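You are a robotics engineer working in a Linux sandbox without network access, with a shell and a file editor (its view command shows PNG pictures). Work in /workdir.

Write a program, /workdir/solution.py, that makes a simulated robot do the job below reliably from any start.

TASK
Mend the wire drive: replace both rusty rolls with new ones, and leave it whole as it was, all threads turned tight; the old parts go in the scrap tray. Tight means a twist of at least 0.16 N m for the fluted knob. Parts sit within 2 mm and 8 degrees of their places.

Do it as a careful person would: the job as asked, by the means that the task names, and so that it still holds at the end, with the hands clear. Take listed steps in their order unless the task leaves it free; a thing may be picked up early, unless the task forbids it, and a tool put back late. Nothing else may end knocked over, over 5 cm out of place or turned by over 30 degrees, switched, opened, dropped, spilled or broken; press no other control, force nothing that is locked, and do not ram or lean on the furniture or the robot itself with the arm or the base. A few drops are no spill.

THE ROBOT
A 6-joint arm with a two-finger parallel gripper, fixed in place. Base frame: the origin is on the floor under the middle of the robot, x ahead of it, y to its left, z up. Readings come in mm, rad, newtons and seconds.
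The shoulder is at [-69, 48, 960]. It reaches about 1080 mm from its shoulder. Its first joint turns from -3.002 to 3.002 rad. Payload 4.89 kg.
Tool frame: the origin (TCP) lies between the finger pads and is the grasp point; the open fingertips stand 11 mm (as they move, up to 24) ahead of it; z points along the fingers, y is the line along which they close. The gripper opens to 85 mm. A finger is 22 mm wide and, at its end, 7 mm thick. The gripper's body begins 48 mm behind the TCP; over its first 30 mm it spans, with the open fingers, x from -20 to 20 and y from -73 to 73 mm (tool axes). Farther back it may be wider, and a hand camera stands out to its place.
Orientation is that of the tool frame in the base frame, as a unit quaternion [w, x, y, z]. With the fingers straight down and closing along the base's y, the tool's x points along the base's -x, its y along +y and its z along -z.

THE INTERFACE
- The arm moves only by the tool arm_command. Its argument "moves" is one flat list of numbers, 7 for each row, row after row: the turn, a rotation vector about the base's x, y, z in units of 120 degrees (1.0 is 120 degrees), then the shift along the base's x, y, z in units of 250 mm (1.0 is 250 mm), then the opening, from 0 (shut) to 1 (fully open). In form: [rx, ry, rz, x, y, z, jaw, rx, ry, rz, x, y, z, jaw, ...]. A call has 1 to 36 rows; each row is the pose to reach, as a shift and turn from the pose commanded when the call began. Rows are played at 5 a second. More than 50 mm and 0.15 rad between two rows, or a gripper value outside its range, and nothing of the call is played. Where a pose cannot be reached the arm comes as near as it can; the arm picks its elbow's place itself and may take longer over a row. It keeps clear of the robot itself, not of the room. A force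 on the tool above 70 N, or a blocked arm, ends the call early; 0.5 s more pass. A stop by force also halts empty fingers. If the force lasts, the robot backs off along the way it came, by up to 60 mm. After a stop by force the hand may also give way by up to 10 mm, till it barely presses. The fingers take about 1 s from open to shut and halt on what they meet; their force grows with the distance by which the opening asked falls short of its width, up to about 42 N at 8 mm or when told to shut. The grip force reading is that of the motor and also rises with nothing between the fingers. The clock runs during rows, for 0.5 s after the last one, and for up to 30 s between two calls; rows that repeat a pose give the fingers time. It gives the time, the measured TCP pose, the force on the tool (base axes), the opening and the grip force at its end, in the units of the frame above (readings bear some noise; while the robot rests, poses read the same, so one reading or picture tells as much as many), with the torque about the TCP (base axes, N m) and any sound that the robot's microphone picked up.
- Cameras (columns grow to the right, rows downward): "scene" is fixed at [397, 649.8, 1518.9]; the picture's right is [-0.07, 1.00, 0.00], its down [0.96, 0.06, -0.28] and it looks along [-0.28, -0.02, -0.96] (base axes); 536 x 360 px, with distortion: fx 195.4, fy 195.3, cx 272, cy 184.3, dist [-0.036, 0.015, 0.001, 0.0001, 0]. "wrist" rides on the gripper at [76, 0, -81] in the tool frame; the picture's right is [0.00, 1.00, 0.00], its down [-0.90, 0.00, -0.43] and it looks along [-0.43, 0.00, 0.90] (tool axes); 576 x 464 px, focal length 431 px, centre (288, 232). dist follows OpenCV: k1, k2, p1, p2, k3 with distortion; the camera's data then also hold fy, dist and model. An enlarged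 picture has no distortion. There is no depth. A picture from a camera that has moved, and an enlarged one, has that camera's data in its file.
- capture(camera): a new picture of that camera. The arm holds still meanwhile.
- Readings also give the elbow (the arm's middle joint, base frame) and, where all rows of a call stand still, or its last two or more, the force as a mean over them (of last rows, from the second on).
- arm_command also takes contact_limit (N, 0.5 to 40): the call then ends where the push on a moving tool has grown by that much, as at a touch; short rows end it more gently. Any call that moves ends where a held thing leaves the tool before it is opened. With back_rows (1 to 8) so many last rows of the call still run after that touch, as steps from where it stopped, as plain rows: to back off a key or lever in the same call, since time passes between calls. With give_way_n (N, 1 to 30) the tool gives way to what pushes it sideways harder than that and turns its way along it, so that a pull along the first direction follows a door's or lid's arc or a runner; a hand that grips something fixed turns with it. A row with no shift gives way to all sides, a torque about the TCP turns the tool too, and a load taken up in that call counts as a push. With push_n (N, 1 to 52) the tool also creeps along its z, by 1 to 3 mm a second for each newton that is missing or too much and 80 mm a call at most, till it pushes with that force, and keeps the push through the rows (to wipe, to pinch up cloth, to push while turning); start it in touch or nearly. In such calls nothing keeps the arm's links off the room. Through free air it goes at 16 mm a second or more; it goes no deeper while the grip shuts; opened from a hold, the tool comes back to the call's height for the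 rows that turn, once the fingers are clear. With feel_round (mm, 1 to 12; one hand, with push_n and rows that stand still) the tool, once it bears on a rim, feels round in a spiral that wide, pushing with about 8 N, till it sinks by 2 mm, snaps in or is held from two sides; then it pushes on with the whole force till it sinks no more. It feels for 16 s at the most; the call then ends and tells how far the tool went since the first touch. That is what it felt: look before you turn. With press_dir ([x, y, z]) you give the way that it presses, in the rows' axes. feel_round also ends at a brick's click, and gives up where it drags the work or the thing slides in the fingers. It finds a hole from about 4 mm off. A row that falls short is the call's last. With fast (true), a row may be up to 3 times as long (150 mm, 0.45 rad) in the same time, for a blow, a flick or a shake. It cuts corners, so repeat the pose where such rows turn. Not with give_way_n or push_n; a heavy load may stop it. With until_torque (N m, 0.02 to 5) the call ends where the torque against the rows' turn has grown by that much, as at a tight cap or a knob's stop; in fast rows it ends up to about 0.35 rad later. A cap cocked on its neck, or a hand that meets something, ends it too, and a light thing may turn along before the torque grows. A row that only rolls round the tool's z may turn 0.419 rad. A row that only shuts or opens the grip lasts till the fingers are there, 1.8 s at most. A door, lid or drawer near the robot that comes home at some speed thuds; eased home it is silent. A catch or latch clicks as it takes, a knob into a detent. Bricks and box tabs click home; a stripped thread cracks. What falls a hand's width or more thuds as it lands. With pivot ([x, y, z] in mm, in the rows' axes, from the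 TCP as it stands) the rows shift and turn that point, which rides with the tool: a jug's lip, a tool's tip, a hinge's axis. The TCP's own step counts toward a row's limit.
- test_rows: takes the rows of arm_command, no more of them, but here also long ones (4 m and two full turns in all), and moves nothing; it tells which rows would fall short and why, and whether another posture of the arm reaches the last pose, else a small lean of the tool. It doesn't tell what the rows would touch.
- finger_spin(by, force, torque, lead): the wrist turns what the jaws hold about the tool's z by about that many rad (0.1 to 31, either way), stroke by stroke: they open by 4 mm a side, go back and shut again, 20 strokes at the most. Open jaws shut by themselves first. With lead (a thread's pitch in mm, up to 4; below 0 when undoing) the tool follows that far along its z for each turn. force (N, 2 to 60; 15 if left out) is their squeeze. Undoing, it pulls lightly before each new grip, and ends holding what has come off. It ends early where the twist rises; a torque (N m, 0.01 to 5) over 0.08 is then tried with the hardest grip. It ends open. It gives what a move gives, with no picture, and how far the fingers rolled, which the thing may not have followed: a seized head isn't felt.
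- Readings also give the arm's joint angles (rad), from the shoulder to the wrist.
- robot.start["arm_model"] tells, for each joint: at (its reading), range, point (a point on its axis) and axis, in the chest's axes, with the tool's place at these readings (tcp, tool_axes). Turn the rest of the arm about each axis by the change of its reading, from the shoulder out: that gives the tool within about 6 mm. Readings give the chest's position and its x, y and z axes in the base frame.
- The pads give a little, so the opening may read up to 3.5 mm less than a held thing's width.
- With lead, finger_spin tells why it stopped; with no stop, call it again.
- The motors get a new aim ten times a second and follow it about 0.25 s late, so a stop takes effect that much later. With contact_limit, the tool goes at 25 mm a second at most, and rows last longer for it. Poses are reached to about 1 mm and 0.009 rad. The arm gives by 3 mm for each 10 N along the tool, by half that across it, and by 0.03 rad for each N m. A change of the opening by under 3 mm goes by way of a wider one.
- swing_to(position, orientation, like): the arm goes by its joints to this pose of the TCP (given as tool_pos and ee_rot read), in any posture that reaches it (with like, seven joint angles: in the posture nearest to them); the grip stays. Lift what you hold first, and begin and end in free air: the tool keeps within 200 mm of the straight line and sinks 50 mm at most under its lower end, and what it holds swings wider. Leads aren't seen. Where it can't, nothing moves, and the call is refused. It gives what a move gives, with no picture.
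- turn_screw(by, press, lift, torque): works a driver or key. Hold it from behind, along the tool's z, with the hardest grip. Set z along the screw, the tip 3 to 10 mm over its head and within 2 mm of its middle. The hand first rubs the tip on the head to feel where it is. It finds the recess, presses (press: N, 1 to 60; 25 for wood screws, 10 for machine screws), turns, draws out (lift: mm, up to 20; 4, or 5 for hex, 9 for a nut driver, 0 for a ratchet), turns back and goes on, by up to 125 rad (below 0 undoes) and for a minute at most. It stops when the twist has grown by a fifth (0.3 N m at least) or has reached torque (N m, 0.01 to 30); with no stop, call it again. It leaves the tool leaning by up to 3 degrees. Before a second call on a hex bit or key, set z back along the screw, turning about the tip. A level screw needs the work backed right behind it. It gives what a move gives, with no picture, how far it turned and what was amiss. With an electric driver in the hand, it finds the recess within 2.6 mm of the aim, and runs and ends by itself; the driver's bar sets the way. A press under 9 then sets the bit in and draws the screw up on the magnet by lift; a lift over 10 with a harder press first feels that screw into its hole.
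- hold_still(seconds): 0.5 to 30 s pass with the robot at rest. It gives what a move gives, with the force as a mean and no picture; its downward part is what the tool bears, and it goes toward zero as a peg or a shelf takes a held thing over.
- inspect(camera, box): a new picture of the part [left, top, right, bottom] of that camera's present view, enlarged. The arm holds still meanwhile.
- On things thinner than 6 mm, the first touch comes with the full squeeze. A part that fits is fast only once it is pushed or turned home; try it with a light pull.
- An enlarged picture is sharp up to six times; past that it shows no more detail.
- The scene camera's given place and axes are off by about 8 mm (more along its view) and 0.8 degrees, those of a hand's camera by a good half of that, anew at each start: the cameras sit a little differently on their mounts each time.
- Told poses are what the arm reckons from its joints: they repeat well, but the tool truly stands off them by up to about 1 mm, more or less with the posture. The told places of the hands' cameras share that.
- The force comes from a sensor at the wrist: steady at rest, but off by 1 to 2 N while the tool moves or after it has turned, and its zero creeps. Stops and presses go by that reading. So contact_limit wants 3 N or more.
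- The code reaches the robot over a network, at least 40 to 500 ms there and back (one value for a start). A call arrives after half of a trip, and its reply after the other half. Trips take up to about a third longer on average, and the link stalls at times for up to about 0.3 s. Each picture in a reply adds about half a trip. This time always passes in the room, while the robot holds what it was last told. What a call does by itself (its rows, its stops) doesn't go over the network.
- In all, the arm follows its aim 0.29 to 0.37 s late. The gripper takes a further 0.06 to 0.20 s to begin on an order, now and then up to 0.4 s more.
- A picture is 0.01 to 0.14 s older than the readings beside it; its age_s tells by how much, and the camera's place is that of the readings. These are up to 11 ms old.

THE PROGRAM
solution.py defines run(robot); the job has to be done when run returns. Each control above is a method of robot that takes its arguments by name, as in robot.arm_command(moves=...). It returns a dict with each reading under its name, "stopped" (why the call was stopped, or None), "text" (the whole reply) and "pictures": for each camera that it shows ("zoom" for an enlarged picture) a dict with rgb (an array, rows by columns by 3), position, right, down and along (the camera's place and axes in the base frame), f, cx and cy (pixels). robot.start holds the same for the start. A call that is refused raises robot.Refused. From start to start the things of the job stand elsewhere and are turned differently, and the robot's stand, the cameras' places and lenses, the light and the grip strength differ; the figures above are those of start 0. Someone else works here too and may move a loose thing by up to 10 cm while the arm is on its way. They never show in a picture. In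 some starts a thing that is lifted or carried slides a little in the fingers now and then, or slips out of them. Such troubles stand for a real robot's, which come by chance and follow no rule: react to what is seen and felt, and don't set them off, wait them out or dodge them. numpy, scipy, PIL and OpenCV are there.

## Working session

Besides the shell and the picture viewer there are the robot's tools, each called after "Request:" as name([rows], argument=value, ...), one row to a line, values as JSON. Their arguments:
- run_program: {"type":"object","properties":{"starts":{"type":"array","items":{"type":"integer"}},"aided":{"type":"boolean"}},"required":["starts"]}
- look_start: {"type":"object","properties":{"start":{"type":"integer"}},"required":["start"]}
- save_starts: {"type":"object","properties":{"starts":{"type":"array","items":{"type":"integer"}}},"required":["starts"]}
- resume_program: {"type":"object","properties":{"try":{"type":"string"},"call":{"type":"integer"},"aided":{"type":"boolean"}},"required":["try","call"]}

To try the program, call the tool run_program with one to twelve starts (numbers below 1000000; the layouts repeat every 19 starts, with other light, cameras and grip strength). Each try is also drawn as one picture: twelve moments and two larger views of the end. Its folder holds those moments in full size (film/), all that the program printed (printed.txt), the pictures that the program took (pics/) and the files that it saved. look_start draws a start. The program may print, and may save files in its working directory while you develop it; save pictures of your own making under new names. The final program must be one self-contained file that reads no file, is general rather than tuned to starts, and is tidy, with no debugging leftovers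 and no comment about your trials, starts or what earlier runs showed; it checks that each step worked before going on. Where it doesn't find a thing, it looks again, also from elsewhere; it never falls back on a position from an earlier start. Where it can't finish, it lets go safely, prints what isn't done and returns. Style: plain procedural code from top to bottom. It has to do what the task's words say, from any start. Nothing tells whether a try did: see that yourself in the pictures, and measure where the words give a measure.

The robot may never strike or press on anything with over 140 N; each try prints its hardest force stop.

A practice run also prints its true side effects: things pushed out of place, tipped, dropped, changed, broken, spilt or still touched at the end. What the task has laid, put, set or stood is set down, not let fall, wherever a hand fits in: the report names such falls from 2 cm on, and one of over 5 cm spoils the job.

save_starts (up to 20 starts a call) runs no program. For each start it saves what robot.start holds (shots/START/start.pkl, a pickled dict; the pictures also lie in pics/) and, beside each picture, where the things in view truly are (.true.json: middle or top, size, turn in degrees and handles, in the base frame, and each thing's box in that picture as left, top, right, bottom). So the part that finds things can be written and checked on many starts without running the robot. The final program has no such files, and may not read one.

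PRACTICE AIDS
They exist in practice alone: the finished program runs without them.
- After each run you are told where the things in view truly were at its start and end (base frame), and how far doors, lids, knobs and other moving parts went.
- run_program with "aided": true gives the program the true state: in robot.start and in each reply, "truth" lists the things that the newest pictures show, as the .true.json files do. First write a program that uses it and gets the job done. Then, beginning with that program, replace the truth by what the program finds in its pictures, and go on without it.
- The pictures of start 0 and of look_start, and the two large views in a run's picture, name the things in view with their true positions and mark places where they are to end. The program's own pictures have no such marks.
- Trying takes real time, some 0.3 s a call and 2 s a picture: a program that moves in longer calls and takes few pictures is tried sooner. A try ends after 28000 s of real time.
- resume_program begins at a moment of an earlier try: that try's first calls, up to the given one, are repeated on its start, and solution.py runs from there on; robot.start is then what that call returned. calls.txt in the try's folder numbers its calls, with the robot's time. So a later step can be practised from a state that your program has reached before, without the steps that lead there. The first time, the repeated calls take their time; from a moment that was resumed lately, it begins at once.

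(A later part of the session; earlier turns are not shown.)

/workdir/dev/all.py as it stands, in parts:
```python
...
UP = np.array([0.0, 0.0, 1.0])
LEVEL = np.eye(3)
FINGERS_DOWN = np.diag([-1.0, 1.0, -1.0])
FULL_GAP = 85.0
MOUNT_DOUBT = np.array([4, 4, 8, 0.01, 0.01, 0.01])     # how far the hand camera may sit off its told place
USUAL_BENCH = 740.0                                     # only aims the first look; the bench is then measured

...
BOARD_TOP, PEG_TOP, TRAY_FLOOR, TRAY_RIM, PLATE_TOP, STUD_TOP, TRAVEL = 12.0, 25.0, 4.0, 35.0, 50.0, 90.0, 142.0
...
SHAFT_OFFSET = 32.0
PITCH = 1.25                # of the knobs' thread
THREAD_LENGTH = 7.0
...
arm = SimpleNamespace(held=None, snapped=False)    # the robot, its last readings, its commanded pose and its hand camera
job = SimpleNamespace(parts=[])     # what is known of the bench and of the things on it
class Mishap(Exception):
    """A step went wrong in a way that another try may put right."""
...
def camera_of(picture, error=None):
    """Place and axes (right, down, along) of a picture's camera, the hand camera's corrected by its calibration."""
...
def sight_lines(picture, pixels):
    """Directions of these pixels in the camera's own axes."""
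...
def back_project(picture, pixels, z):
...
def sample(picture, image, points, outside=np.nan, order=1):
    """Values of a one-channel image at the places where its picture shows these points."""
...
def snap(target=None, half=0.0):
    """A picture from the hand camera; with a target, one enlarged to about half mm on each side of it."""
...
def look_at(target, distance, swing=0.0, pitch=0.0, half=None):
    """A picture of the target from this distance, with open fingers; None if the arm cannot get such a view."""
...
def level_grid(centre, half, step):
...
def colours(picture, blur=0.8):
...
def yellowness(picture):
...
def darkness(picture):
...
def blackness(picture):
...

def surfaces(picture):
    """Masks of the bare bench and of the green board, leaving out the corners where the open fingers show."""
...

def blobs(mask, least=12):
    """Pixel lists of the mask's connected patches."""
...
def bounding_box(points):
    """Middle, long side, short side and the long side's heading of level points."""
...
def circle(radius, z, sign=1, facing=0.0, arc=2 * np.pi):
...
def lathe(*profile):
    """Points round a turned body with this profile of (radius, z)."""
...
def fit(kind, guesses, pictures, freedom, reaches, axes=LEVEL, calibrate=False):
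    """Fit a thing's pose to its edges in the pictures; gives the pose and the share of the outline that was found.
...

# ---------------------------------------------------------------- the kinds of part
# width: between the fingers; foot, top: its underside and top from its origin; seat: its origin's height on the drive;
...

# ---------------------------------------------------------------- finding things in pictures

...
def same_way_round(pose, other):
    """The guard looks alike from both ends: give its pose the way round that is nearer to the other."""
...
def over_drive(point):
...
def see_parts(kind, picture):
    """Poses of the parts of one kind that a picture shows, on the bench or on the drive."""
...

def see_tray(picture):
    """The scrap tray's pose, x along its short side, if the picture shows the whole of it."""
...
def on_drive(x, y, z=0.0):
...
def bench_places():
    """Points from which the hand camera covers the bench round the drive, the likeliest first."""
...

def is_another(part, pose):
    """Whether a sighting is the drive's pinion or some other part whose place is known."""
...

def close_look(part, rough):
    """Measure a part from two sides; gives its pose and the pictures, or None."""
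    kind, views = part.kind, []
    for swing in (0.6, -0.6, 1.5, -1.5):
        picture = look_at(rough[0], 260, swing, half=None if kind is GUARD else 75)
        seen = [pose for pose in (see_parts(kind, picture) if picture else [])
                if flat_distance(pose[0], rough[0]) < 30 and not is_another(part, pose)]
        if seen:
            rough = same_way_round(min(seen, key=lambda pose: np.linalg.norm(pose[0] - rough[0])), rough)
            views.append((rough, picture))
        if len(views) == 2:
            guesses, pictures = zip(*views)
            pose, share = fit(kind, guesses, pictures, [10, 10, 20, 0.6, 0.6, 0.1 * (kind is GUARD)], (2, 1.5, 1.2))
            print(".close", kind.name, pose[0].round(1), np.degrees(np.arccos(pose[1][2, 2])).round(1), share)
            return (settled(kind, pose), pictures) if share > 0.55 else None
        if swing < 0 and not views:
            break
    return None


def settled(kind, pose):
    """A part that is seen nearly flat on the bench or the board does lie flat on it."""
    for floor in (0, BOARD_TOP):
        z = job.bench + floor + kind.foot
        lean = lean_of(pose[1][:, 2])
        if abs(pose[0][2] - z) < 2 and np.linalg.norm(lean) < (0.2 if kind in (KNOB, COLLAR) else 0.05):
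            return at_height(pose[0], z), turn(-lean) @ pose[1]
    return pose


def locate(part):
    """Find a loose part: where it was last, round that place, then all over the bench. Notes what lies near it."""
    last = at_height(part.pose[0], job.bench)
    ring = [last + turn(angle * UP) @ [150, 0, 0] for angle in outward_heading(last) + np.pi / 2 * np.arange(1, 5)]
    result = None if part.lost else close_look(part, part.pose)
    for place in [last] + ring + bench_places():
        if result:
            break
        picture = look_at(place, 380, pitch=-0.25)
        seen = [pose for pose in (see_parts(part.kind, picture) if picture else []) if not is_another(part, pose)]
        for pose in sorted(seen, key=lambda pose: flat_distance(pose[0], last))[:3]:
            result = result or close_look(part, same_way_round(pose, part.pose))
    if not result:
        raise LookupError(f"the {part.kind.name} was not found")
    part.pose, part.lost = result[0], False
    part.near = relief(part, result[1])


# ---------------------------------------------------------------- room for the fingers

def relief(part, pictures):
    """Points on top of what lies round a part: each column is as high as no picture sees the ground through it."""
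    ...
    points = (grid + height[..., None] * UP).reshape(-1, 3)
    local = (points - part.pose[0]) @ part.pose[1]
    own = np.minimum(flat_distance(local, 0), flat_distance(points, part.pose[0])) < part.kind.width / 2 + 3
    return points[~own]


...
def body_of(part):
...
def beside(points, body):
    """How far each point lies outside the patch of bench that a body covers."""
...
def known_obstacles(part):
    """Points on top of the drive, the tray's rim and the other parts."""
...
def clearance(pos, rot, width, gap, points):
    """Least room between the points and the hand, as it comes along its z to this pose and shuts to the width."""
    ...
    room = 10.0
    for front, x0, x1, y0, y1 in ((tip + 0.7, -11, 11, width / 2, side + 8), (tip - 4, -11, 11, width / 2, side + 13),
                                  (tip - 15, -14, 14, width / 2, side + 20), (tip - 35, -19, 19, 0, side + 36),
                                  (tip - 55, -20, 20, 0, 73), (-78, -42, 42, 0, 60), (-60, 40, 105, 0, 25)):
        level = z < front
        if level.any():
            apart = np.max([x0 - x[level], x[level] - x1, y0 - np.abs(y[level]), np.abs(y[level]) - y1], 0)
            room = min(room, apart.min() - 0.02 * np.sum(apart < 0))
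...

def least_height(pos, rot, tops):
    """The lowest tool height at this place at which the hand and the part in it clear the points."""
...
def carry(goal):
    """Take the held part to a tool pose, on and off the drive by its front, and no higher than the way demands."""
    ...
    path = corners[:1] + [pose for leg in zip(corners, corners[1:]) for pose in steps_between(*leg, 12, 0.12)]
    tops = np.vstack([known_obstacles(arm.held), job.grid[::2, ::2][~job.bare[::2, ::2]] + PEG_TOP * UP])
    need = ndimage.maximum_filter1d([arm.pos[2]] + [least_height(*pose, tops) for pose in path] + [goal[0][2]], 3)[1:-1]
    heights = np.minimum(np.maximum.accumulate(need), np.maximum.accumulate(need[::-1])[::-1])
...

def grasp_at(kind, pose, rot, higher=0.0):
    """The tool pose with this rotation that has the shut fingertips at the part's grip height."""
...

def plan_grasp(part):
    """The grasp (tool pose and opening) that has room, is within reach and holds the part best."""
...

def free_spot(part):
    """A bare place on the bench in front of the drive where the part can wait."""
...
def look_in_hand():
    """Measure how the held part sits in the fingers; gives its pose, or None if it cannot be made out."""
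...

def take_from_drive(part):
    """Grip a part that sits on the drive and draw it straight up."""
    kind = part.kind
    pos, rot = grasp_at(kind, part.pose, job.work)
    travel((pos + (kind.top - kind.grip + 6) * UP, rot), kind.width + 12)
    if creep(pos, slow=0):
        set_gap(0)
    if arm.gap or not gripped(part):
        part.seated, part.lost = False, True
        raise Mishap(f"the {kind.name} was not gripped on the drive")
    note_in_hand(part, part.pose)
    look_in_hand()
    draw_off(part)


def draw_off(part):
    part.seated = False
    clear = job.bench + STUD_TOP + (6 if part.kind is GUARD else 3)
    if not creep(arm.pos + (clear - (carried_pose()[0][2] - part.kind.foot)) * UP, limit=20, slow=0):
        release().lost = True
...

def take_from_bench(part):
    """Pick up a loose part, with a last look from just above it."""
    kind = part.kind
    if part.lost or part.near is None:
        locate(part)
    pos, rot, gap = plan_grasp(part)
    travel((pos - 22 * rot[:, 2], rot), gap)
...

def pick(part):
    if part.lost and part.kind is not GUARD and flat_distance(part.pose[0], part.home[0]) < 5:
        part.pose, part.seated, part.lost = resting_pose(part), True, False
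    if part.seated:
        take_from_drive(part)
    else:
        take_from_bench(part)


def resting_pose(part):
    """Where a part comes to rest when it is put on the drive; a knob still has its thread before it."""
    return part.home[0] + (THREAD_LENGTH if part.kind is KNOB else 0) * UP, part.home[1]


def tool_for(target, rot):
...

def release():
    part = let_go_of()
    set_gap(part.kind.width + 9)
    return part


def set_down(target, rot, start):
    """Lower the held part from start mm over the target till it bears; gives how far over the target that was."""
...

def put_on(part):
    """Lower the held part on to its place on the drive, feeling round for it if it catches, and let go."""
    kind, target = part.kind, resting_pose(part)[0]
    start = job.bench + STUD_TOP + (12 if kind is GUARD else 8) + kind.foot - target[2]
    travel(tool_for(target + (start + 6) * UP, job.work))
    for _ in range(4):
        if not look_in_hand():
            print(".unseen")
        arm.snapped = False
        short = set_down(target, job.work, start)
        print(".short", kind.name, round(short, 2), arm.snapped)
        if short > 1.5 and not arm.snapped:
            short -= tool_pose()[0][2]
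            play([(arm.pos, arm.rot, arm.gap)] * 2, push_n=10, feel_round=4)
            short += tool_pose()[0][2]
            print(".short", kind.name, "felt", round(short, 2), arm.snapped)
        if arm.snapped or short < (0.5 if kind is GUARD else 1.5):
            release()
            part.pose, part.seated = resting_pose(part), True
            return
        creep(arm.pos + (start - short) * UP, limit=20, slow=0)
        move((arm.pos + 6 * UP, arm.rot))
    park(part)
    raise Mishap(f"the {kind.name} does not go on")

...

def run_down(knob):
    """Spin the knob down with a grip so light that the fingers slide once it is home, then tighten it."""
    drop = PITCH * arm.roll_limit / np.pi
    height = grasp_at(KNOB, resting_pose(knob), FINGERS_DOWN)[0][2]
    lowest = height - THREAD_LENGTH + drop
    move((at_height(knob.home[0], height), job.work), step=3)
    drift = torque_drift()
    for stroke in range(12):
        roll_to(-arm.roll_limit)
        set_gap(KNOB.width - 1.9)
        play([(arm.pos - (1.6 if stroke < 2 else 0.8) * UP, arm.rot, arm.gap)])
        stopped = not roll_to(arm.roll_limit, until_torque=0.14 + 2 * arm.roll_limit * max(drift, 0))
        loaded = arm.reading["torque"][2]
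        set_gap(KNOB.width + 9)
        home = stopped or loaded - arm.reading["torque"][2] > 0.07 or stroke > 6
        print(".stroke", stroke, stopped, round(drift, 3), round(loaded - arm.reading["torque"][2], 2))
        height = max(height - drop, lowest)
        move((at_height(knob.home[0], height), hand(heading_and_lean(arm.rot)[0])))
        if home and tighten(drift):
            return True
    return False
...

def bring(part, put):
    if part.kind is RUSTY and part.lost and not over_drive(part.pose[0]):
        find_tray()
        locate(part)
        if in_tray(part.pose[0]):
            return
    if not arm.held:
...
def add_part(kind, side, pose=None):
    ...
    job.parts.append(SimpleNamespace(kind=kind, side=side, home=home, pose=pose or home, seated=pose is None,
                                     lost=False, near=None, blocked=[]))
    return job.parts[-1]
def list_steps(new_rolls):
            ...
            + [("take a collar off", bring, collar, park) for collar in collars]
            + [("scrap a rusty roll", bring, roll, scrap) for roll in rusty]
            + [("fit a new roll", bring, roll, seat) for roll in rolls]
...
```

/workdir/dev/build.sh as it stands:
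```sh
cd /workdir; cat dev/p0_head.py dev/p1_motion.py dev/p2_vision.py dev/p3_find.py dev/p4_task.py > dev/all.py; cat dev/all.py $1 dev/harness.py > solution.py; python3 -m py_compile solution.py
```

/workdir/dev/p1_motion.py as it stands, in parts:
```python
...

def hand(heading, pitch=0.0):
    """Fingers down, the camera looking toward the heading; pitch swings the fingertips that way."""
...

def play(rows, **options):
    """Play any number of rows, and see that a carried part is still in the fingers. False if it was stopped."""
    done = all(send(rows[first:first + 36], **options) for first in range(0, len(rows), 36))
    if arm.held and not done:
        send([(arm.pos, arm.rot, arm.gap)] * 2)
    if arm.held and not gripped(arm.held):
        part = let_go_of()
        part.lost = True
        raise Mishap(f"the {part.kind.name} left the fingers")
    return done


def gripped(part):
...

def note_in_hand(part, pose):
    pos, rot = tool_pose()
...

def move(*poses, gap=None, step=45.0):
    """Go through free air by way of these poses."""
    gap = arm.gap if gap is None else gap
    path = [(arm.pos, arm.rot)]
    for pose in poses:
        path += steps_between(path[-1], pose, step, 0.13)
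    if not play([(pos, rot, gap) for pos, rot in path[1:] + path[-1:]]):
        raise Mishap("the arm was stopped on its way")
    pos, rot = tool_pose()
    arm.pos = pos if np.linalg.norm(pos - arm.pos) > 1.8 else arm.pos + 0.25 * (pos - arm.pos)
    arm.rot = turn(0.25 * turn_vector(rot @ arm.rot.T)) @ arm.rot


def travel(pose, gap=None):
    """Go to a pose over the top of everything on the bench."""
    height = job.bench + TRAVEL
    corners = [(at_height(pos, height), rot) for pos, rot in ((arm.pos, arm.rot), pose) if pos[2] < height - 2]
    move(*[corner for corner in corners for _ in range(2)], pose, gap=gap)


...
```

```bash
cd /workdir; python3 - <<'E'
import sys,re; sys.path.insert(0,'dev')
from ed import *
# ---- motion
func('p1_motion.py','play','''
def play(rows, **options):
    """Play any number of rows, and see that a carried part is still in the fingers. False if it was stopped."""
    done = all(send(rows[first:first + 36], **options) for first in range(0, len(rows), 36))
    if arm.held and not done:
        send([(arm.pos, arm.rot, arm.gap)] * 2)
    if arm.held and not gripped(arm.width):
        part = let_go_of()
        part.lost = True
        raise Mishap(f"the {part.kind.name} left the fingers")
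    return done
''')
func('p1_motion.py','gripped','''
def gripped(width):
    return -3.6 < arm.reading["finger_gap"] - width < 2.5
''')
func('p1_motion.py','note_in_hand','''
def carried_body(rot):
    """The held part's shape, measured from the TCP, for this rotation of the tool."""
    return (arm.in_hand[0] + arm.held.kind.body @ arm.in_hand[1].T) @ rot.T


def note_in_hand(part, pose):
    pos, rot = tool_pose()
    arm.held, arm.in_hand, arm.width = part, (rot.T @ (pose[0] - pos), rot.T @ pose[1]), arm.reading["finger_gap"]
''')
func('p1_motion.py','move','''
def move(*poses, gap=None, step=45.0):
    """Go through free air by way of these poses, and see that the last one is reached."""
    gap = arm.gap if gap is None else gap
    for goals in (poses, poses[-1:]):
        path = [(arm.pos, arm.rot)]
        for pose in goals:
            path += steps_between(path[-1], pose, step, 0.13)
        if not play([(pos, rot, gap) for pos, rot in path[1:] + path[-1:]]):
            break
        pos, rot = tool_pose()
        off, askew = pos - arm.pos, turn_vector(rot @ arm.rot.T)
        if np.linalg.norm(off) < 2 and np.linalg.norm(askew) < 0.025:
            arm.pos, arm.rot = arm.pos + off / 4, turn(askew / 4) @ arm.rot
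            return
        print(".off", off.round(1), askew.round(3))
        arm.pos, arm.rot = pos, rot
    raise Mishap("the arm did not get to its goal")
''')
# ---- vision
sub('p2_vision.py','''def surfaces(picture):''','''def steel(picture):
    r, g, b = colours(picture)
    total = r + g + b
    return (r - b < 0.08 * total) & (g - np.maximum(r, b) < 0.03 * total) & (total > 0.35 * np.median(total))


def rust(picture):
    r, g, b = colours(picture, 1.2)
    total, red = r + g + b, (r - g) / (r + g + b + 1)
    return (total < 0.7 * np.median(total)) & (red > np.median(red) + 0.02) & (g - b > 0.03 * total)


def surfaces(picture):''')
s=open('dev/p2_vision.py').read()
a=s.index('# ---------------------------------------------------------------- the kinds of part'); b=s.index('# ---------------------------------------------------------------- finding things in pictures')
s=s[:a]+'''def mark_shows(kind, pose, pictures):
    """Over 0 if the pictures show a part's dark mark where this pose has it, under 0 if they should and do not."""
    if kind.mark is None:
        return 0.0
    facing, least, *rings = kind.mark
    scores = []
    for picture in pictures:
        if facing * unit(camera_of(picture)[0] - pose[0]) @ pose[1][:, 2] > least:
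            mark, around = (-sample(picture, darkness(picture), pose[0] + ring @ pose[1].T, -0.5) for ring in rings)
            scores.append(np.clip(np.log((np.percentile(around, 20) + 0.01) / (mark.mean() + 0.01)), 0, 0.6) - 0.3)
    return np.mean(scores or [0.0])


def fit_body(kind, middle, views):
    """The pose, however it lies, at which a part just fills these (picture, patch) views, and the mean miss."""
    normals, offsets = [], []
    for (picture, patch), direction in product(views, circle(1, 0)[::3, :3]):
        place, axes = camera_of(picture)
        rim = sight_lines(picture, cv2.convexHull(patch.astype(np.int32)))
        normals.append(axes @ unit(direction - ((rim @ direction).max() + 0.5 / picture["f"]) * UP))
        offsets.append(normals[-1] @ place)
    normals, centre = np.array(normals).T, kind.body.mean(0)
    fits = []
    for heading, lean in product(np.arange(8) * np.pi / 4, np.radians([[0, 0, 0], [90, 0, 0], [0, 90, 0], [0, 180, 0]])):
        def pose_of(x):
            rot = turn(x[3:] / 30) @ turn(heading * UP) @ turn(lean)
            return middle + x[:3] - rot @ centre, rot

        def misses(x):
            pos, rot = pose_of(x)
            return np.r_[((pos + kind.body @ rot.T) @ normals).max(0) - offsets, 0.01 * x]

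        result = least_squares(misses, np.zeros(6), loss="soft_l1", f_scale=0.5, max_nfev=30)
        miss, pose = np.abs(result.fun).mean(), pose_of(result.x)
        fits.append((miss - 2 * mark_shows(kind, pose, [picture for picture, _ in views]), miss, pose))
    _, miss, pose = min(fits, key=lambda entry: entry[0])
    return pose, miss


# ---------------------------------------------------------------- the kinds of part
# body: its convex shape; foot, top: its underside and top from its origin; seat: its origin's height on the drive.
# holds: ways to grip it, as (width, height, headings, pitches), the usual one first, whose width is the part's;
# depth: how far the fingertips go past that height; probe: the opening with which its top is felt.
# colour, outline: what its edges are found in and where; contrast, roughness: how strong and how true they are;
# levels: thresholds of that colour; mask: where a picture may show any of it;
# mark: a dark spot that tells its top from its underside, as (face, least cosine of view, spot, surroundings).

ALL_ROUND = range(0, 360, 10)
UPRIGHT, ON_SIDE, OVERTURNED = (0, 9, -9, 18, -18, 26, -26, 33, -33), (-55, -64, -73, -82, -90), (-145, -154, -163)

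GUARD = SimpleNamespace(
    name="guard", body=np.array(list(product((-29., 29.), (-60., 60.), (-52., 0.)))), foot=52.0, top=16.0, seat=102.0,
    width=14.0, depth=5.0, probe=3.0,
    holds=[(14.0, 8.5, (90, -90), UPRIGHT[:5]), (44.0, 14.5, (0, 180), ON_SIDE), (14.0, 14.5, (90, -90), ON_SIDE[:2]),
           (58.0, -40.0, (90, -90), OVERTURNED)],
    colour=darkness, outline=guard_outline, contrast=0.05, roughness=0.7,
    mask=lambda picture: yellowness(picture) > 0.08, mark=(1, -0.1, lathe((2, 10)), lathe((27, -3))))
KNOB = SimpleNamespace(
    name="knob", body=lathe((13.2, -8), (13.2, 4.3), (9, 6.6), (4, 7.8)), foot=8.0, top=8.0, seat=86.0,
    width=26.6, depth=5.5, probe=6.0, holds=[(26.6, 0.0, ALL_ROUND, UPRIGHT + ON_SIDE + (-110, -128) + OVERTURNED)],
    colour=blackness, outline=knob_outline, contrast=0.04, roughness=1.0, levels=(-1.2, -1.12),
    mask=lambda picture: blackness(picture) > -1.15, mark=(-1, 0.35, lathe((1.5, -8)), lathe((7.5, -8))))
COLLAR = SimpleNamespace(
    name="collar", body=lathe((13.5, -4), (13.5, 4)), foot=4.0, top=4.0, seat=74.0,
    width=27.0, depth=2.8, probe=17.0, holds=[(27.0, 0.0, ALL_ROUND, UPRIGHT + ON_SIDE)],
    colour=yellowness, outline=collar_outline, contrast=0.025, roughness=0.7, levels=(0.04, 0.08),
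    mask=lambda picture: yellowness(picture) > 0.05, mark=None)
ROLL = SimpleNamespace(
    name="new roll", body=lathe((20, -6), (20, 6)), foot=6.0, top=6.0, seat=64.0,
    width=40.0, depth=4.3, probe=22.0, holds=[(40.0, 0.0, ALL_ROUND, UPRIGHT + ON_SIDE)],
    colour=blueness, outline=roll_outline, contrast=0.015, roughness=0.7, levels=(0.035, 0.09), mask=steel, mark=None)
RUSTY = SimpleNamespace(**dict(vars(ROLL), name="rusty roll", colour=blackness, levels=(-1.2, -1.12), mask=rust))


'''+s[b:]
open('dev/p2_vision.py','w').write(s)
sub('p2_vision.py','''def see_tray(picture):''','''def see_patches(kind, picture, near):
    """Patches of a part's colour and size, each with its place on the bench, the nearest first."""
    size, found = np.ptp(kind.body, axis=0), []
    for patch in blobs(ndimage.binary_opening(ndimage.binary_closing(kind.mask(picture), iterations=2), iterations=2)):
        middle, long_side, _, _ = bounding_box(back_project(picture, patch, job.bench + size[0] / 2))
        if 0.7 < long_side / size[1] < 1.9:
            found.append((middle, patch))
    return sorted(found, key=lambda entry: flat_distance(entry[0], near))


def see_tray(picture):''')
# ---- finding
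func('p3_find.py','is_another','''
def is_another(part, point):
    """Whether a sighting is the drive's pinion or some other part whose place is known."""
    known = [other.pose[0] for other in job.parts if other is not part and other.kind is part.kind and not other.lost]
    return any(np.linalg.norm((point - place) * [1, 1, 0.5]) < 14 for place in known + [on_drive(0, 0, 55)])
''')
func('p3_find.py','close_look','''
def close_look(part, rough):
    """Measure an upright part from two sides; gives its pose and the pictures, or None."""
    kind, views = part.kind, []
    for swing in (0.6, -0.6, 1.5, -1.5):
        picture = look_at(rough[0], 260, swing, half=None if kind is GUARD else 75)
        seen = [pose for pose in (see_parts(kind, picture) if picture else [])
                if flat_distance(pose[0], rough[0]) < 30 and not is_another(part, pose[0])]
        if seen:
            rough = same_way_round(min(seen, key=lambda pose: np.linalg.norm(pose[0] - rough[0])), rough)
            views.append((rough, picture))
        if len(views) == 2:
            guesses, pictures = zip(*views)
            pose, share = fit(kind, guesses, pictures, [10, 10, 20, 0.6, 0.6, 0.1 * (kind is GUARD)], (2, 1.5, 1.2))
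            overturned = pose[0] - 2 * UP, pose[1] @ FINGERS_DOWN
            print(".close", kind.name, pose[0].round(1), np.degrees(np.arccos(pose[1][2, 2])).round(1), share, mark_shows(kind, overturned, pictures))
            if kind is KNOB and (share < 0.8 or pose[1][2, 2] < 0.97 or mark_shows(kind, overturned, pictures) > -0.15):
                return look_all_round(part, pose[0])
            return (settled(kind, pose), pictures) if share > 0.55 else None
        if swing < 0 and not views:
            break
    return None


def look_all_round(part, middle):
    """Measure a part that may have toppled by its shape from all sides; gives its pose and the pictures, or None."""
    kind, views = part.kind, []
    for swing in (2.0, 0.6, -0.6, -2.0):
        picture = look_at(middle, 330, swing) if kind is GUARD else look_at(middle, 260, swing, half=75)
        for place, patch in see_patches(kind, picture, middle)[:1] if picture else []:
            if flat_distance(place, middle) < np.ptp(kind.body[:, 0]):
                views.append((picture, patch))
    if len(views) < 2:
        return None
    pose, miss = fit_body(kind, middle, views)
    if kind.mark is None and pose[1][:, 2] @ (UP - 0.2 * unit(pose[0] - arm.base)) < 0:
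        pose = pose[0], pose[1] @ FINGERS_DOWN
    print(".close", kind.name, pose[0].round(1), "body", pose[1][:, 2].round(2), round(miss, 2), len(views))
    return (settled(kind, pose), [picture for picture, _ in views]) if miss < (2.5 if kind is GUARD else 1.0) else None
''')
func('p3_find.py','locate','''
def locate(part):
    """Find a loose part: where it was last, round that place, then all over the bench. Notes what lies near it."""
    last = at_height(part.pose[0], job.bench)
    ring = [last + turn(angle * UP) @ [150, 0, 0] for angle in outward_heading(last) + np.pi / 2 * np.arange(1, 5)]
    result = None if part.lost else close_look(part, part.pose)
    for place in [last] + ring + bench_places():
        picture = None if result else look_at(place, 380, pitch=-0.25)
        if picture:
            for pose in sorted(see_parts(part.kind, picture), key=lambda pose: flat_distance(pose[0], last)):
                if not result and not is_another(part, pose[0]):
                    result = close_look(part, same_way_round(pose, part.pose))
            for middle, _ in see_patches(part.kind, picture, last)[:3]:
                if not result and not is_another(part, middle):
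                    result = look_all_round(part, middle)
    if not result:
        raise LookupError(f"the {part.kind.name} was not found")
    part.pose, part.lost = result[0], False
    part.near = relief(part, result[1])
''')
sub('p3_find.py','''    local = (points - part.pose[0]) @ part.pose[1]
    own = np.minimum(flat_distance(local, 0), flat_distance(points, part.pose[0])) < part.kind.width / 2 + 3
    return points[~own]
''','''    local = (points - part.pose[0]) @ part.pose[1]
    own = (beside(points, body_of(part)) < 3) | ((beside(local, part.kind.body) < 3) & upright(part.pose[1]))
    return points[~own]
''')
sub('p1_motion.py','''def hand(heading''','''def upright(axes):
    return axes[2, 2] > 0.75


def hand(heading''')
func('p3_find.py','least_height','''
def terrain(part):
    """Points on top of all known things, and at a peg's height wherever the bench was not seen bare."""
    return np.vstack([known_obstacles(part), job.grid[::2, ::2][~job.bare[::2, ::2]] + PEG_TOP * UP])


def least_height(pos, rot, tops):
    """The lowest tool height at this place at which the hand and the part in it clear the points."""
    tops, body = tops[flat_distance(tops, pos) < 350], carried_body(rot)
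    z = tops[beside(tops, pos + body) < 8, 2].max(initial=job.bench + BOARD_TOP) + 8 - body[:, 2].min()
    while clearance(at_height(pos, z - 4), rot, arm.width, arm.width, tops) < 5:
        z += 4
    return z
''')
sub('p3_find.py','''    tops = np.vstack([known_obstacles(arm.held), job.grid[::2, ::2][~job.bare[::2, ::2]] + PEG_TOP * UP])
''','''    tops = terrain(arm.held)
''')
sub('p3_find.py','''    for front, x0, x1, y0, y1 in ((tip + 0.7, -11, 11, width / 2, side + 8), (tip - 4, -11, 11, width / 2, side + 13),
                                  (tip - 15, -14, 14, width / 2, side + 20), (tip - 35, -19, 19, 0, side + 36),
                                  (tip - 55, -20, 20, 0, 73), (-78, -42, 42, 0, 60), (-60, 40, 105, 0, 25)):
        level = z < front
''','''    for front, x0, x1, y0, y1 in ((tip + 0.7, -11, 11, width / 2, side + 8), (tip - 4, -11, 11, width / 2, side + 13),
                                  (tip - 15, -14, 14, width / 2, side + 20), (tip - 35, -19, 19, 0, side + 36),
                                  (tip - 55, -20, 20, 0, 73), (-78, -42, 42, 0, 60), (-60, 40, 105, 0, 25),
                                  (-140, -62, 62, 0, 75)):
        level = z < front
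''')
func('p3_find.py','grasp_at','''
def grasp_at(kind, pose, rot, hold=None, higher=0.0):
    """The tool pose with this rotation that has the shut fingertips deep enough on the part."""
    width, height, _, _ = hold or kind.holds[0]
    return pose[0] + height * pose[1][:, 2] + (kind.depth - higher - tip_ahead(width)) * rot[:, 2], rot
''')
func('p3_find.py','plan_grasp','''
def grasp_options(part):
    """The ways within reach to grip a part from above, as (cost, tool pose, width, opening), the best first."""
    kind, options = part.kind, []
    for hold in kind.holds:
        for heading, pitch in np.radians(list(product(*hold[2:]))):
            pos, rot = grasp_at(kind, part.pose, part.pose[1] @ hand(heading, pitch), hold)
            over = at_height(pos - APPROACH * rot[:, 2], job.bench + TRAVEL)
            if rot[2, 2] < -0.64 and reachable(pos, rot) and reachable(over, rot):
                cost = (7 * abs(pitch) + 0.3 * abs(posture(pos, rot)[1] - posture(pos, job.work)[1])
                        + 4 * sum(np.linalg.norm(turn_vector(rot @ tried.T)) < 0.4 for tried in part.blocked)
                        + 8 * abs(rot[2, 1]) * (not upright(part.pose[1])))
                options += [(cost + 0.6 * higher + 12 / spare, grasp_at(kind, part.pose, rot, hold, higher),
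                             hold[0], hold[0] + spare)
                            for higher, spare in product((0, 1.5, 3, 4.5, 6.5), (14, 8, 5))
                            if higher < kind.depth + (kind.top - 3.5 if abs(pitch) < 0.7 else -2)]
    return sorted(options, key=lambda option: option[0])


def plan_grasp(part):
    """The grasp (tool pose, width and opening) that has room and holds the part best."""
    centre, tall = part.pose[0], known_obstacles(part)
    tall = tall[(flat_distance(tall, centre) > 12) & (flat_distance(tall, centre) < 200)]
    points, above = np.vstack([tall, part.near]), tall[tall[:, 2] > body_of(part)[:, 2].max() + 6]
    best, best_score = None, -np.inf
    for cost, (pos, rot), width, gap in grasp_options(part):
        if 5 - cost <= best_score:
            break
        room = min(clearance(pos, rot, width, gap, points),
                   beside(above, body_of(part) - APPROACH * rot[:, 2]).min(initial=99) + 2)
        score = min(room, 5) + 2 * min(room - 1, 0) - cost
        if score > best_score:
            best, best_score = (pos, rot, width, gap), score
            note = round(room, 1), round(cost, 1)
    if best is None:
        raise LookupError(f"the {part.kind.name} lies out of reach")
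    print(".plan", part.kind.name, *note, best[1][:, 2].round(2), best[2:])
    return best
''')
func('p3_find.py','free_spot','''
def free_spots(part):
    """Bare places on the bench in front of the drive where the part can wait, the best first."""
    guard = part.kind is GUARD
    room = ndimage.distance_transform_edt(job.bare) * 4.0
    for other in job.parts:
        if other is not part and not other.seated:
            room = np.minimum(room, beside(job.grid, body_of(other)))
    cost = flat_distance(job.grid, on_drive(-180, -180) if guard else on_drive(-140, 0))
    cost += 20 * np.maximum((95 if guard else 65) - room, 0)
    return job.grid.reshape(-1, 3)[np.argsort(cost, axis=None)[:3000]]


# END''') if False else None
s=open('dev/p3_find.py').read(); s=s[:s.index('def free_spot(part)')]+'''def free_spots(part):
    """Bare places on the bench in front of the drive where the part can wait, the best first."""
    guard = part.kind is GUARD
    room = ndimage.distance_transform_edt(job.bare) * 4.0
    for other in job.parts:
        if other is not part and not other.seated:
            room = np.minimum(room, beside(job.grid, body_of(other)) - 20 * (other.kind is GUARD))
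    cost = flat_distance(job.grid, on_drive(-180, -180) if guard else on_drive(-140, 0))
    cost += 20 * np.maximum((95 if guard else 65) - room, 0)
    return job.grid.reshape(-1, 3)[np.argsort(cost, axis=None)[:3000:10]]


'''; open('dev/p3_find.py','w').write(s)
sub('p0_head.py','FULL_GAP = 85.0\n','FULL_GAP = 85.0\nAPPROACH = 24.0                                         # the straight run of the fingers to a grasp\n')
# ---- task
func('p4_task.py','take_from_drive','''
def take_from_drive(part):
    """Grip a part that sits on the drive and draw it straight up. A rusty roll shows just where its shaft is."""
    kind = part.kind
    pos, rot = grasp_at(kind, part.pose, job.work)
    travel((pos + APPROACH * UP, rot), kind.width + 12)
    if creep(pos, slow=0):
        set_gap(0)
    if arm.gap or not gripped(kind.width):
        part.seated, part.lost, part.searched = False, True, True
        raise Mishap(f"the {kind.name} was not gripped on the drive")
    note_in_hand(part, part.pose)
    seen = look_in_hand()
    if kind is RUSTY and seen and flat_distance(seen[0], part.home[0]) < 2.5:
        for other in job.parts:
            if other.side == part.side:
                other.home = at_height(seen[0], other.home[0][2]), other.home[1]
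    draw_off(part)
''')
func('p4_task.py','take_from_bench','''
def last_look(part):
    """From just above a part: its pose, a little better known, or None if it is no longer there."""
    kind = part.kind
    picture = snap() if kind is GUARD else snap(part.pose[0], kind.width / 2 + 15)
    if not upright(part.pose[1]):
        body = body_of(part)
        share = np.nanmean(sample(picture, kind.mask(picture).astype(float), (body + body.mean(0)) / 2))
        print(".confirm", kind.name, "toppled", round(share, 2))
        return part.pose if share > 0.4 else None
    pose, share = fit(kind, [part.pose], [picture], [4, 4, 0, 0, 0, 0], (3, 2, 1.2))
    print(".confirm", kind.name, (pose[0] - part.pose[0]).round(2), round(share, 2))
    return pose if share > 0.45 and flat_distance(pose[0], part.pose[0]) < 3 else None


def take_from_bench(part):
    """Pick up a loose part."""
    if part.lost:
        locate(part)
    pos, rot, width, gap = plan_grasp(part)
    travel((pos - APPROACH * rot[:, 2], rot), gap)
    part.lost = True
    pose = last_look(part)
    if not pose:
        raise Mishap(f"the {part.kind.name} is no longer where it was")
    pos = pos + pose[0] - part.pose[0]
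    if creep(pos, limit=4, slow=0) or np.linalg.norm(arm.pos - pos) < 2:
        set_gap(0)
    if arm.gap or not gripped(width):
        part.blocked.append(rot)
        set_gap(gap)
        move((arm.pos - APPROACH * rot[:, 2], rot))
        raise Mishap(f"the {part.kind.name} was not gripped")
    note_in_hand(part, (pose[0] + rot[:, 1] * (rot[:, 1] @ (tool_pose()[0] - pose[0])), pose[1]))
    part.lost = False
    move((arm.pos - 16 * rot[:, 2], rot), step=8)
''')
func('p4_task.py','pick','''
def pick(part):
    """Get a part into the hand. One that slipped off over its shaft is first sought there."""
    if part.lost and not part.searched and part.kind is not GUARD and flat_distance(part.pose[0], part.home[0]) < 5:
        part.pose, part.seated, part.lost = resting_pose(part), True, False
    part.searched = False
    if part.seated:
        take_from_drive(part)
    else:
        take_from_bench(part)
    if not upright(-arm.in_hand[1]):
        turn_over(part)
        raise Mishap(f"the {part.kind.name} had toppled")
''')
func('p4_task.py','release','''
def release():
    part = let_go_of()
    set_gap(arm.width + 9)
    return part
''')
func('p4_task.py','set_down','''
def set_down(pose, start):
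    """Lower the tool from start mm over this pose till its load bears; gives how far over the pose that was."""
    pos, rot = pose
    move((pos + start * UP, rot), step=25)
    creep(pos - 5 * UP, limit=4, slow=10)
    return tool_pose()[0][2] - pos[2]
''')
func('p4_task.py','park','''
def lay_on_bench(part, spot, pose):
    if set_down(pose, 20) > 9:
        job.bare &= flat_distance(job.grid, spot) > 20
        raise Mishap(f"the {part.kind.name} met something over the bench")
    release()


def park(part):
    """Stand the held part on a bare place of the bench."""
    spot = next((spot for spot in free_spots(part) if reachable(spot + 25 * UP, job.work)), None)
    if spot is None:
        raise LookupError("there is no room on the bench")
    target = spot + part.kind.foot * UP
    carry(tool_for(target + 20 * UP, job.work))
    look_in_hand()
    lay_on_bench(part, spot, tool_for(target, job.work))
    part.pose, part.near = (at_height(part.pose[0], target[2]), part.pose[1]), level_grid(spot, 45, 3.0).reshape(-1, 3)


def turn_over(part):
    """Set a toppled part down with the hand leaning far back, which turns it a quarter of the way round."""
    tops = terrain(part)
    for spot, swing in product(free_spots(part), (0, 0.4, -0.4, 0.8, -0.8)):
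        rot = hand(outward_heading(spot) + swing, -1.15)
        body = carried_body(rot)
        pos = at_height(spot - body.mean(0), job.bench - body[:, 2].min())
        if reachable(pos, rot) and clearance(pos - 8 * UP, rot, arm.width, arm.width + 9, tops) > 9:
            carry((pos + 20 * UP, rot))
            lay_on_bench(part, spot, (pos, rot))
            part.lost = True
            return
    raise LookupError(f"there is no room to turn the {part.kind.name} over")
''')
func('p4_task.py','scrap','''
def scrap(roll):
    """Lay a rusty roll in the tray, beside the other one, and see that the tray is round it."""
    find_tray()
    if roll.lost and not over_drive(roll.pose[0]):
        locate(roll)
    if arm.held or not in_tray(roll.pose[0]):
        if not arm.held:
            pick(roll)
        target = job.tray[0] + job.tray[1] @ [22 * roll.side, 14 * roll.side, TRAY_FLOOR + RUSTY.foot]
        rot = job.tray[1] @ FINGERS_DOWN
        carry(tool_for(target + (TRAY_RIM + 6) * UP, rot))
        if set_down(tool_for(target, rot), TRAY_RIM + 6) > 20:
            raise Mishap("the rusty roll met the tray's rim")
        release()
        find_tray()
    if not in_tray(roll.pose[0]):
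        roll.lost = True
        raise Mishap("the rusty roll is not in the tray")
''')
func('p4_task.py','unscrew','''
def over_shaft(knob, higher):
    """The tool pose, rolled as it is, for gripping a knob that stands this much higher than when it is tight."""
    pose = on_drive(0, knob.side * SHAFT_OFFSET, KNOB.seat + higher), LEVEL
    return grasp_at(KNOB, pose, hand(heading_and_lean(arm.rot)[0]))


def unscrew(knob):
    """Undo a knob stroke by stroke till a light pull lifts it."""
    higher, rise = knob.pose[0][2] - knob.home[0][2], PITCH * arm.roll_limit / np.pi
    pos = over_shaft(knob, higher)[0]
    travel((pos + APPROACH * UP, job.work), KNOB.width + 10)
    if not creep(pos, slow=0):
        raise Mishap("the fingers do not fit round the knob")
    for _ in range(12):
        roll_to(arm.roll_limit)
        set_gap(0)
        if not gripped(KNOB.width):
            raise Mishap("the knob was not gripped")
        roll_to(-arm.roll_limit, rise)
        higher = min(higher + rise, THREAD_LENGTH)
        knob.pose = knob.home[0] + higher * UP, LEVEL
        before = tool_pose()[0]
        play([(arm.pos + pull * UP, arm.rot, 0) for pull in (1.5, 3, 3)])
        if tool_pose()[0][2] - before[2] > 1.8:
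            note_in_hand(knob, (tool_pose()[0] - (tip_ahead(KNOB.width) - KNOB.depth) * UP, LEVEL))
            draw_off(knob)
            return
        play([(*over_shaft(knob, higher), gap) for gap in (0, KNOB.width + 9)])
    raise LookupError("the knob does not come off")
''')
func('p4_task.py','put_on','''
def put_on(part):
    """Lower the held part on to its place on the drive, feeling round for it if it catches, and let go."""
    kind, target = part.kind, resting_pose(part)[0]
    start = job.bench + STUD_TOP + (12 if kind is GUARD else 8) + kind.foot - target[2]
    enough = {GUARD.name: 0.5, KNOB.name: 2.5}.get(kind.name, 1.8)
    carry(tool_for(target + start * UP, job.work))
    for _ in range(4):
        if not look_in_hand():
            print(".unseen")
        pos, rot = tool_for(target, job.work)
        arm.snapped = False
        if set_down((pos, rot), start) > enough and not arm.snapped:
            print(".short", kind.name, round(tool_pose()[0][2] - pos[2], 2))
            play([(arm.pos, arm.rot, arm.gap)] * 2, push_n=10, feel_round=4, press_dir=[0, 0, -1])
        print(".short", kind.name, round(tool_pose()[0][2] - pos[2], 2), "snap" * arm.snapped)
        if arm.snapped or tool_pose()[0][2] - pos[2] < enough:
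            release()
            part.pose, part.seated = resting_pose(part), True
            return
        creep(at_height(arm.pos, pos[2] + start + 3), limit=20, slow=0)
    park(part)
    raise Mishap(f"the {kind.name} does not go on")
''')
func('p4_task.py','run_down','''
def run_down(knob):
    """Spin the knob down with a grip so light that the fingers slide once it is home, then tighten it."""
    drop = PITCH * arm.roll_limit / np.pi
    move(over_shaft(knob, THREAD_LENGTH), step=3)
    drift = torque_drift()
    for stroke in range(1, 13):
        roll_to(-arm.roll_limit)
        set_gap(KNOB.width - 1.9)
        play([(arm.pos - (1.6 if stroke < 3 else 0.8) * UP, arm.rot, arm.gap)])
        stopped = not roll_to(arm.roll_limit, until_torque=0.14 + 2 * arm.roll_limit * max(drift, 0))
        loaded = arm.reading["torque"][2]
        set_gap(KNOB.width + 9)
        home = stopped or loaded - arm.reading["torque"][2] > 0.07 or stroke > 7
        print(".stroke", stroke, stopped, round(drift, 3), round(loaded - arm.reading["torque"][2], 2))
        move(over_shaft(knob, max(THREAD_LENGTH - stroke * drop, drop)))
        if home and tighten(drift):
            return True
    return False
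''')
func('p4_task.py','bring','''
def bring(part, put):
    if not arm.held:
        pick(part)
    put(part)
''')
sub('p4_task.py','lost=False, near=None, blocked=[]','lost=False, searched=False, near=None, blocked=[]')
sub('p4_task.py','"scrap a rusty roll", bring, roll, scrap)','"scrap a rusty roll", scrap, roll)')
sub('p4_task.py','''    if part.lost:
        locate(part)
    pos, rot, width''','''    if part.lost or part.near is None:
        locate(part)
    pos, rot, width''')
E
bash dev/build.sh; cat > dev/t6.py <<'E'
import sys,time; sys.path.insert(0,'/workdir/dev')
from util import *
from all import *
job.bench=740.0
for kind,name,ns in ((RUSTY,'rusty roll',(39,41,43,45)),(RUSTY,'rusty roll',(60,62,64,66)),(ROLL,'new roll',(114,116,118,120)),(ROLL,'new roll',(156,158,160,162)),(COLLAR,'brass collar',(352,354,356,358)),(GUARD,'roll guard',(425,427,429,431)),(GUARD,'roll guard',(404,406,408,410)),(KNOB,'fluted knob',(238,240,242,244)),(KNOB,'fluted knob',(259,261,263,265))):
    views=[]
    for n in ns:
        p=load('runs/020_start2/v%03d.pkl'%n); arm.camera_error=p['err']
        t=min([t for t in p['truth'] if t['name']==name],key=lambda t:flat_distance(t['centre'],np.array([415,530,0])))
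        for place,patch in see_patches(kind,p,np.array(t['centre']))[:1]: views.append((p,patch))
    t0=time.time(); pose,miss=fit_body(kind,place,views)
    print(name,len(views),(pose[0]-18*(kind is GUARD)*pose[1][:,2]).round(1),pose[1][:,2].round(2),round(miss,2),'true',t['centre'],t['tilt'],t['yaw'],round(time.time()-t0,1))
E
python3 dev/t6.py
```

```text
rusty roll 4 [419.1 532.9 761.1] [-0.72 -0.7  -0.01] 0.4 true [419.0, 533.0, 760.0] 90 -46.0 0.3
rusty roll 4 [416.5 529.6 746.9] [-0.01 -0.02 -1.  ] 0.56 true [416.0, 529.0, 746.0] 180 -1.0 0.3
new roll 4 [415.6 528.  765.7] [-0.73 -0.67 -0.09] 2.06 true [417.0, 529.0, 771.0] 86 -155.0 0.3
new roll 4 [415.  528.3 768.9] [-0.65 -0.62 -0.43] 1.32 true [415.0, 528.0, 771.0] 111 78.0 0.3
brass collar 4 [413.5 532.8 764. ] [-0.71 -0.67 -0.24] 0.55 true [414.0, 533.0, 763.0] 72 -64.0 0.3
roll guard 4 [419.8 531.2 773.6] [ 0.74  0.67 -0.04] 4.11 true [421.0, 534.0, 781.0] 90 -48.0 0.9
roll guard 4 [415.6 527.7 772.2] [-0.   -0.01  1.  ] 0.78 true [415.0, 528.0, 774.0] 0 -90.0 0.8
fluted knob 4 [417.9 529.5 766.9] [0.41 0.21 0.89] 2.37 true [417.0, 529.0, 764.0] 99 -133.0 0.8
fluted knob 4 [416.3 529.  762.8] [-0.28 -0.39 -0.88] 2.41 true [416.0, 530.0, 760.0] 180 -135.0 0.7
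```

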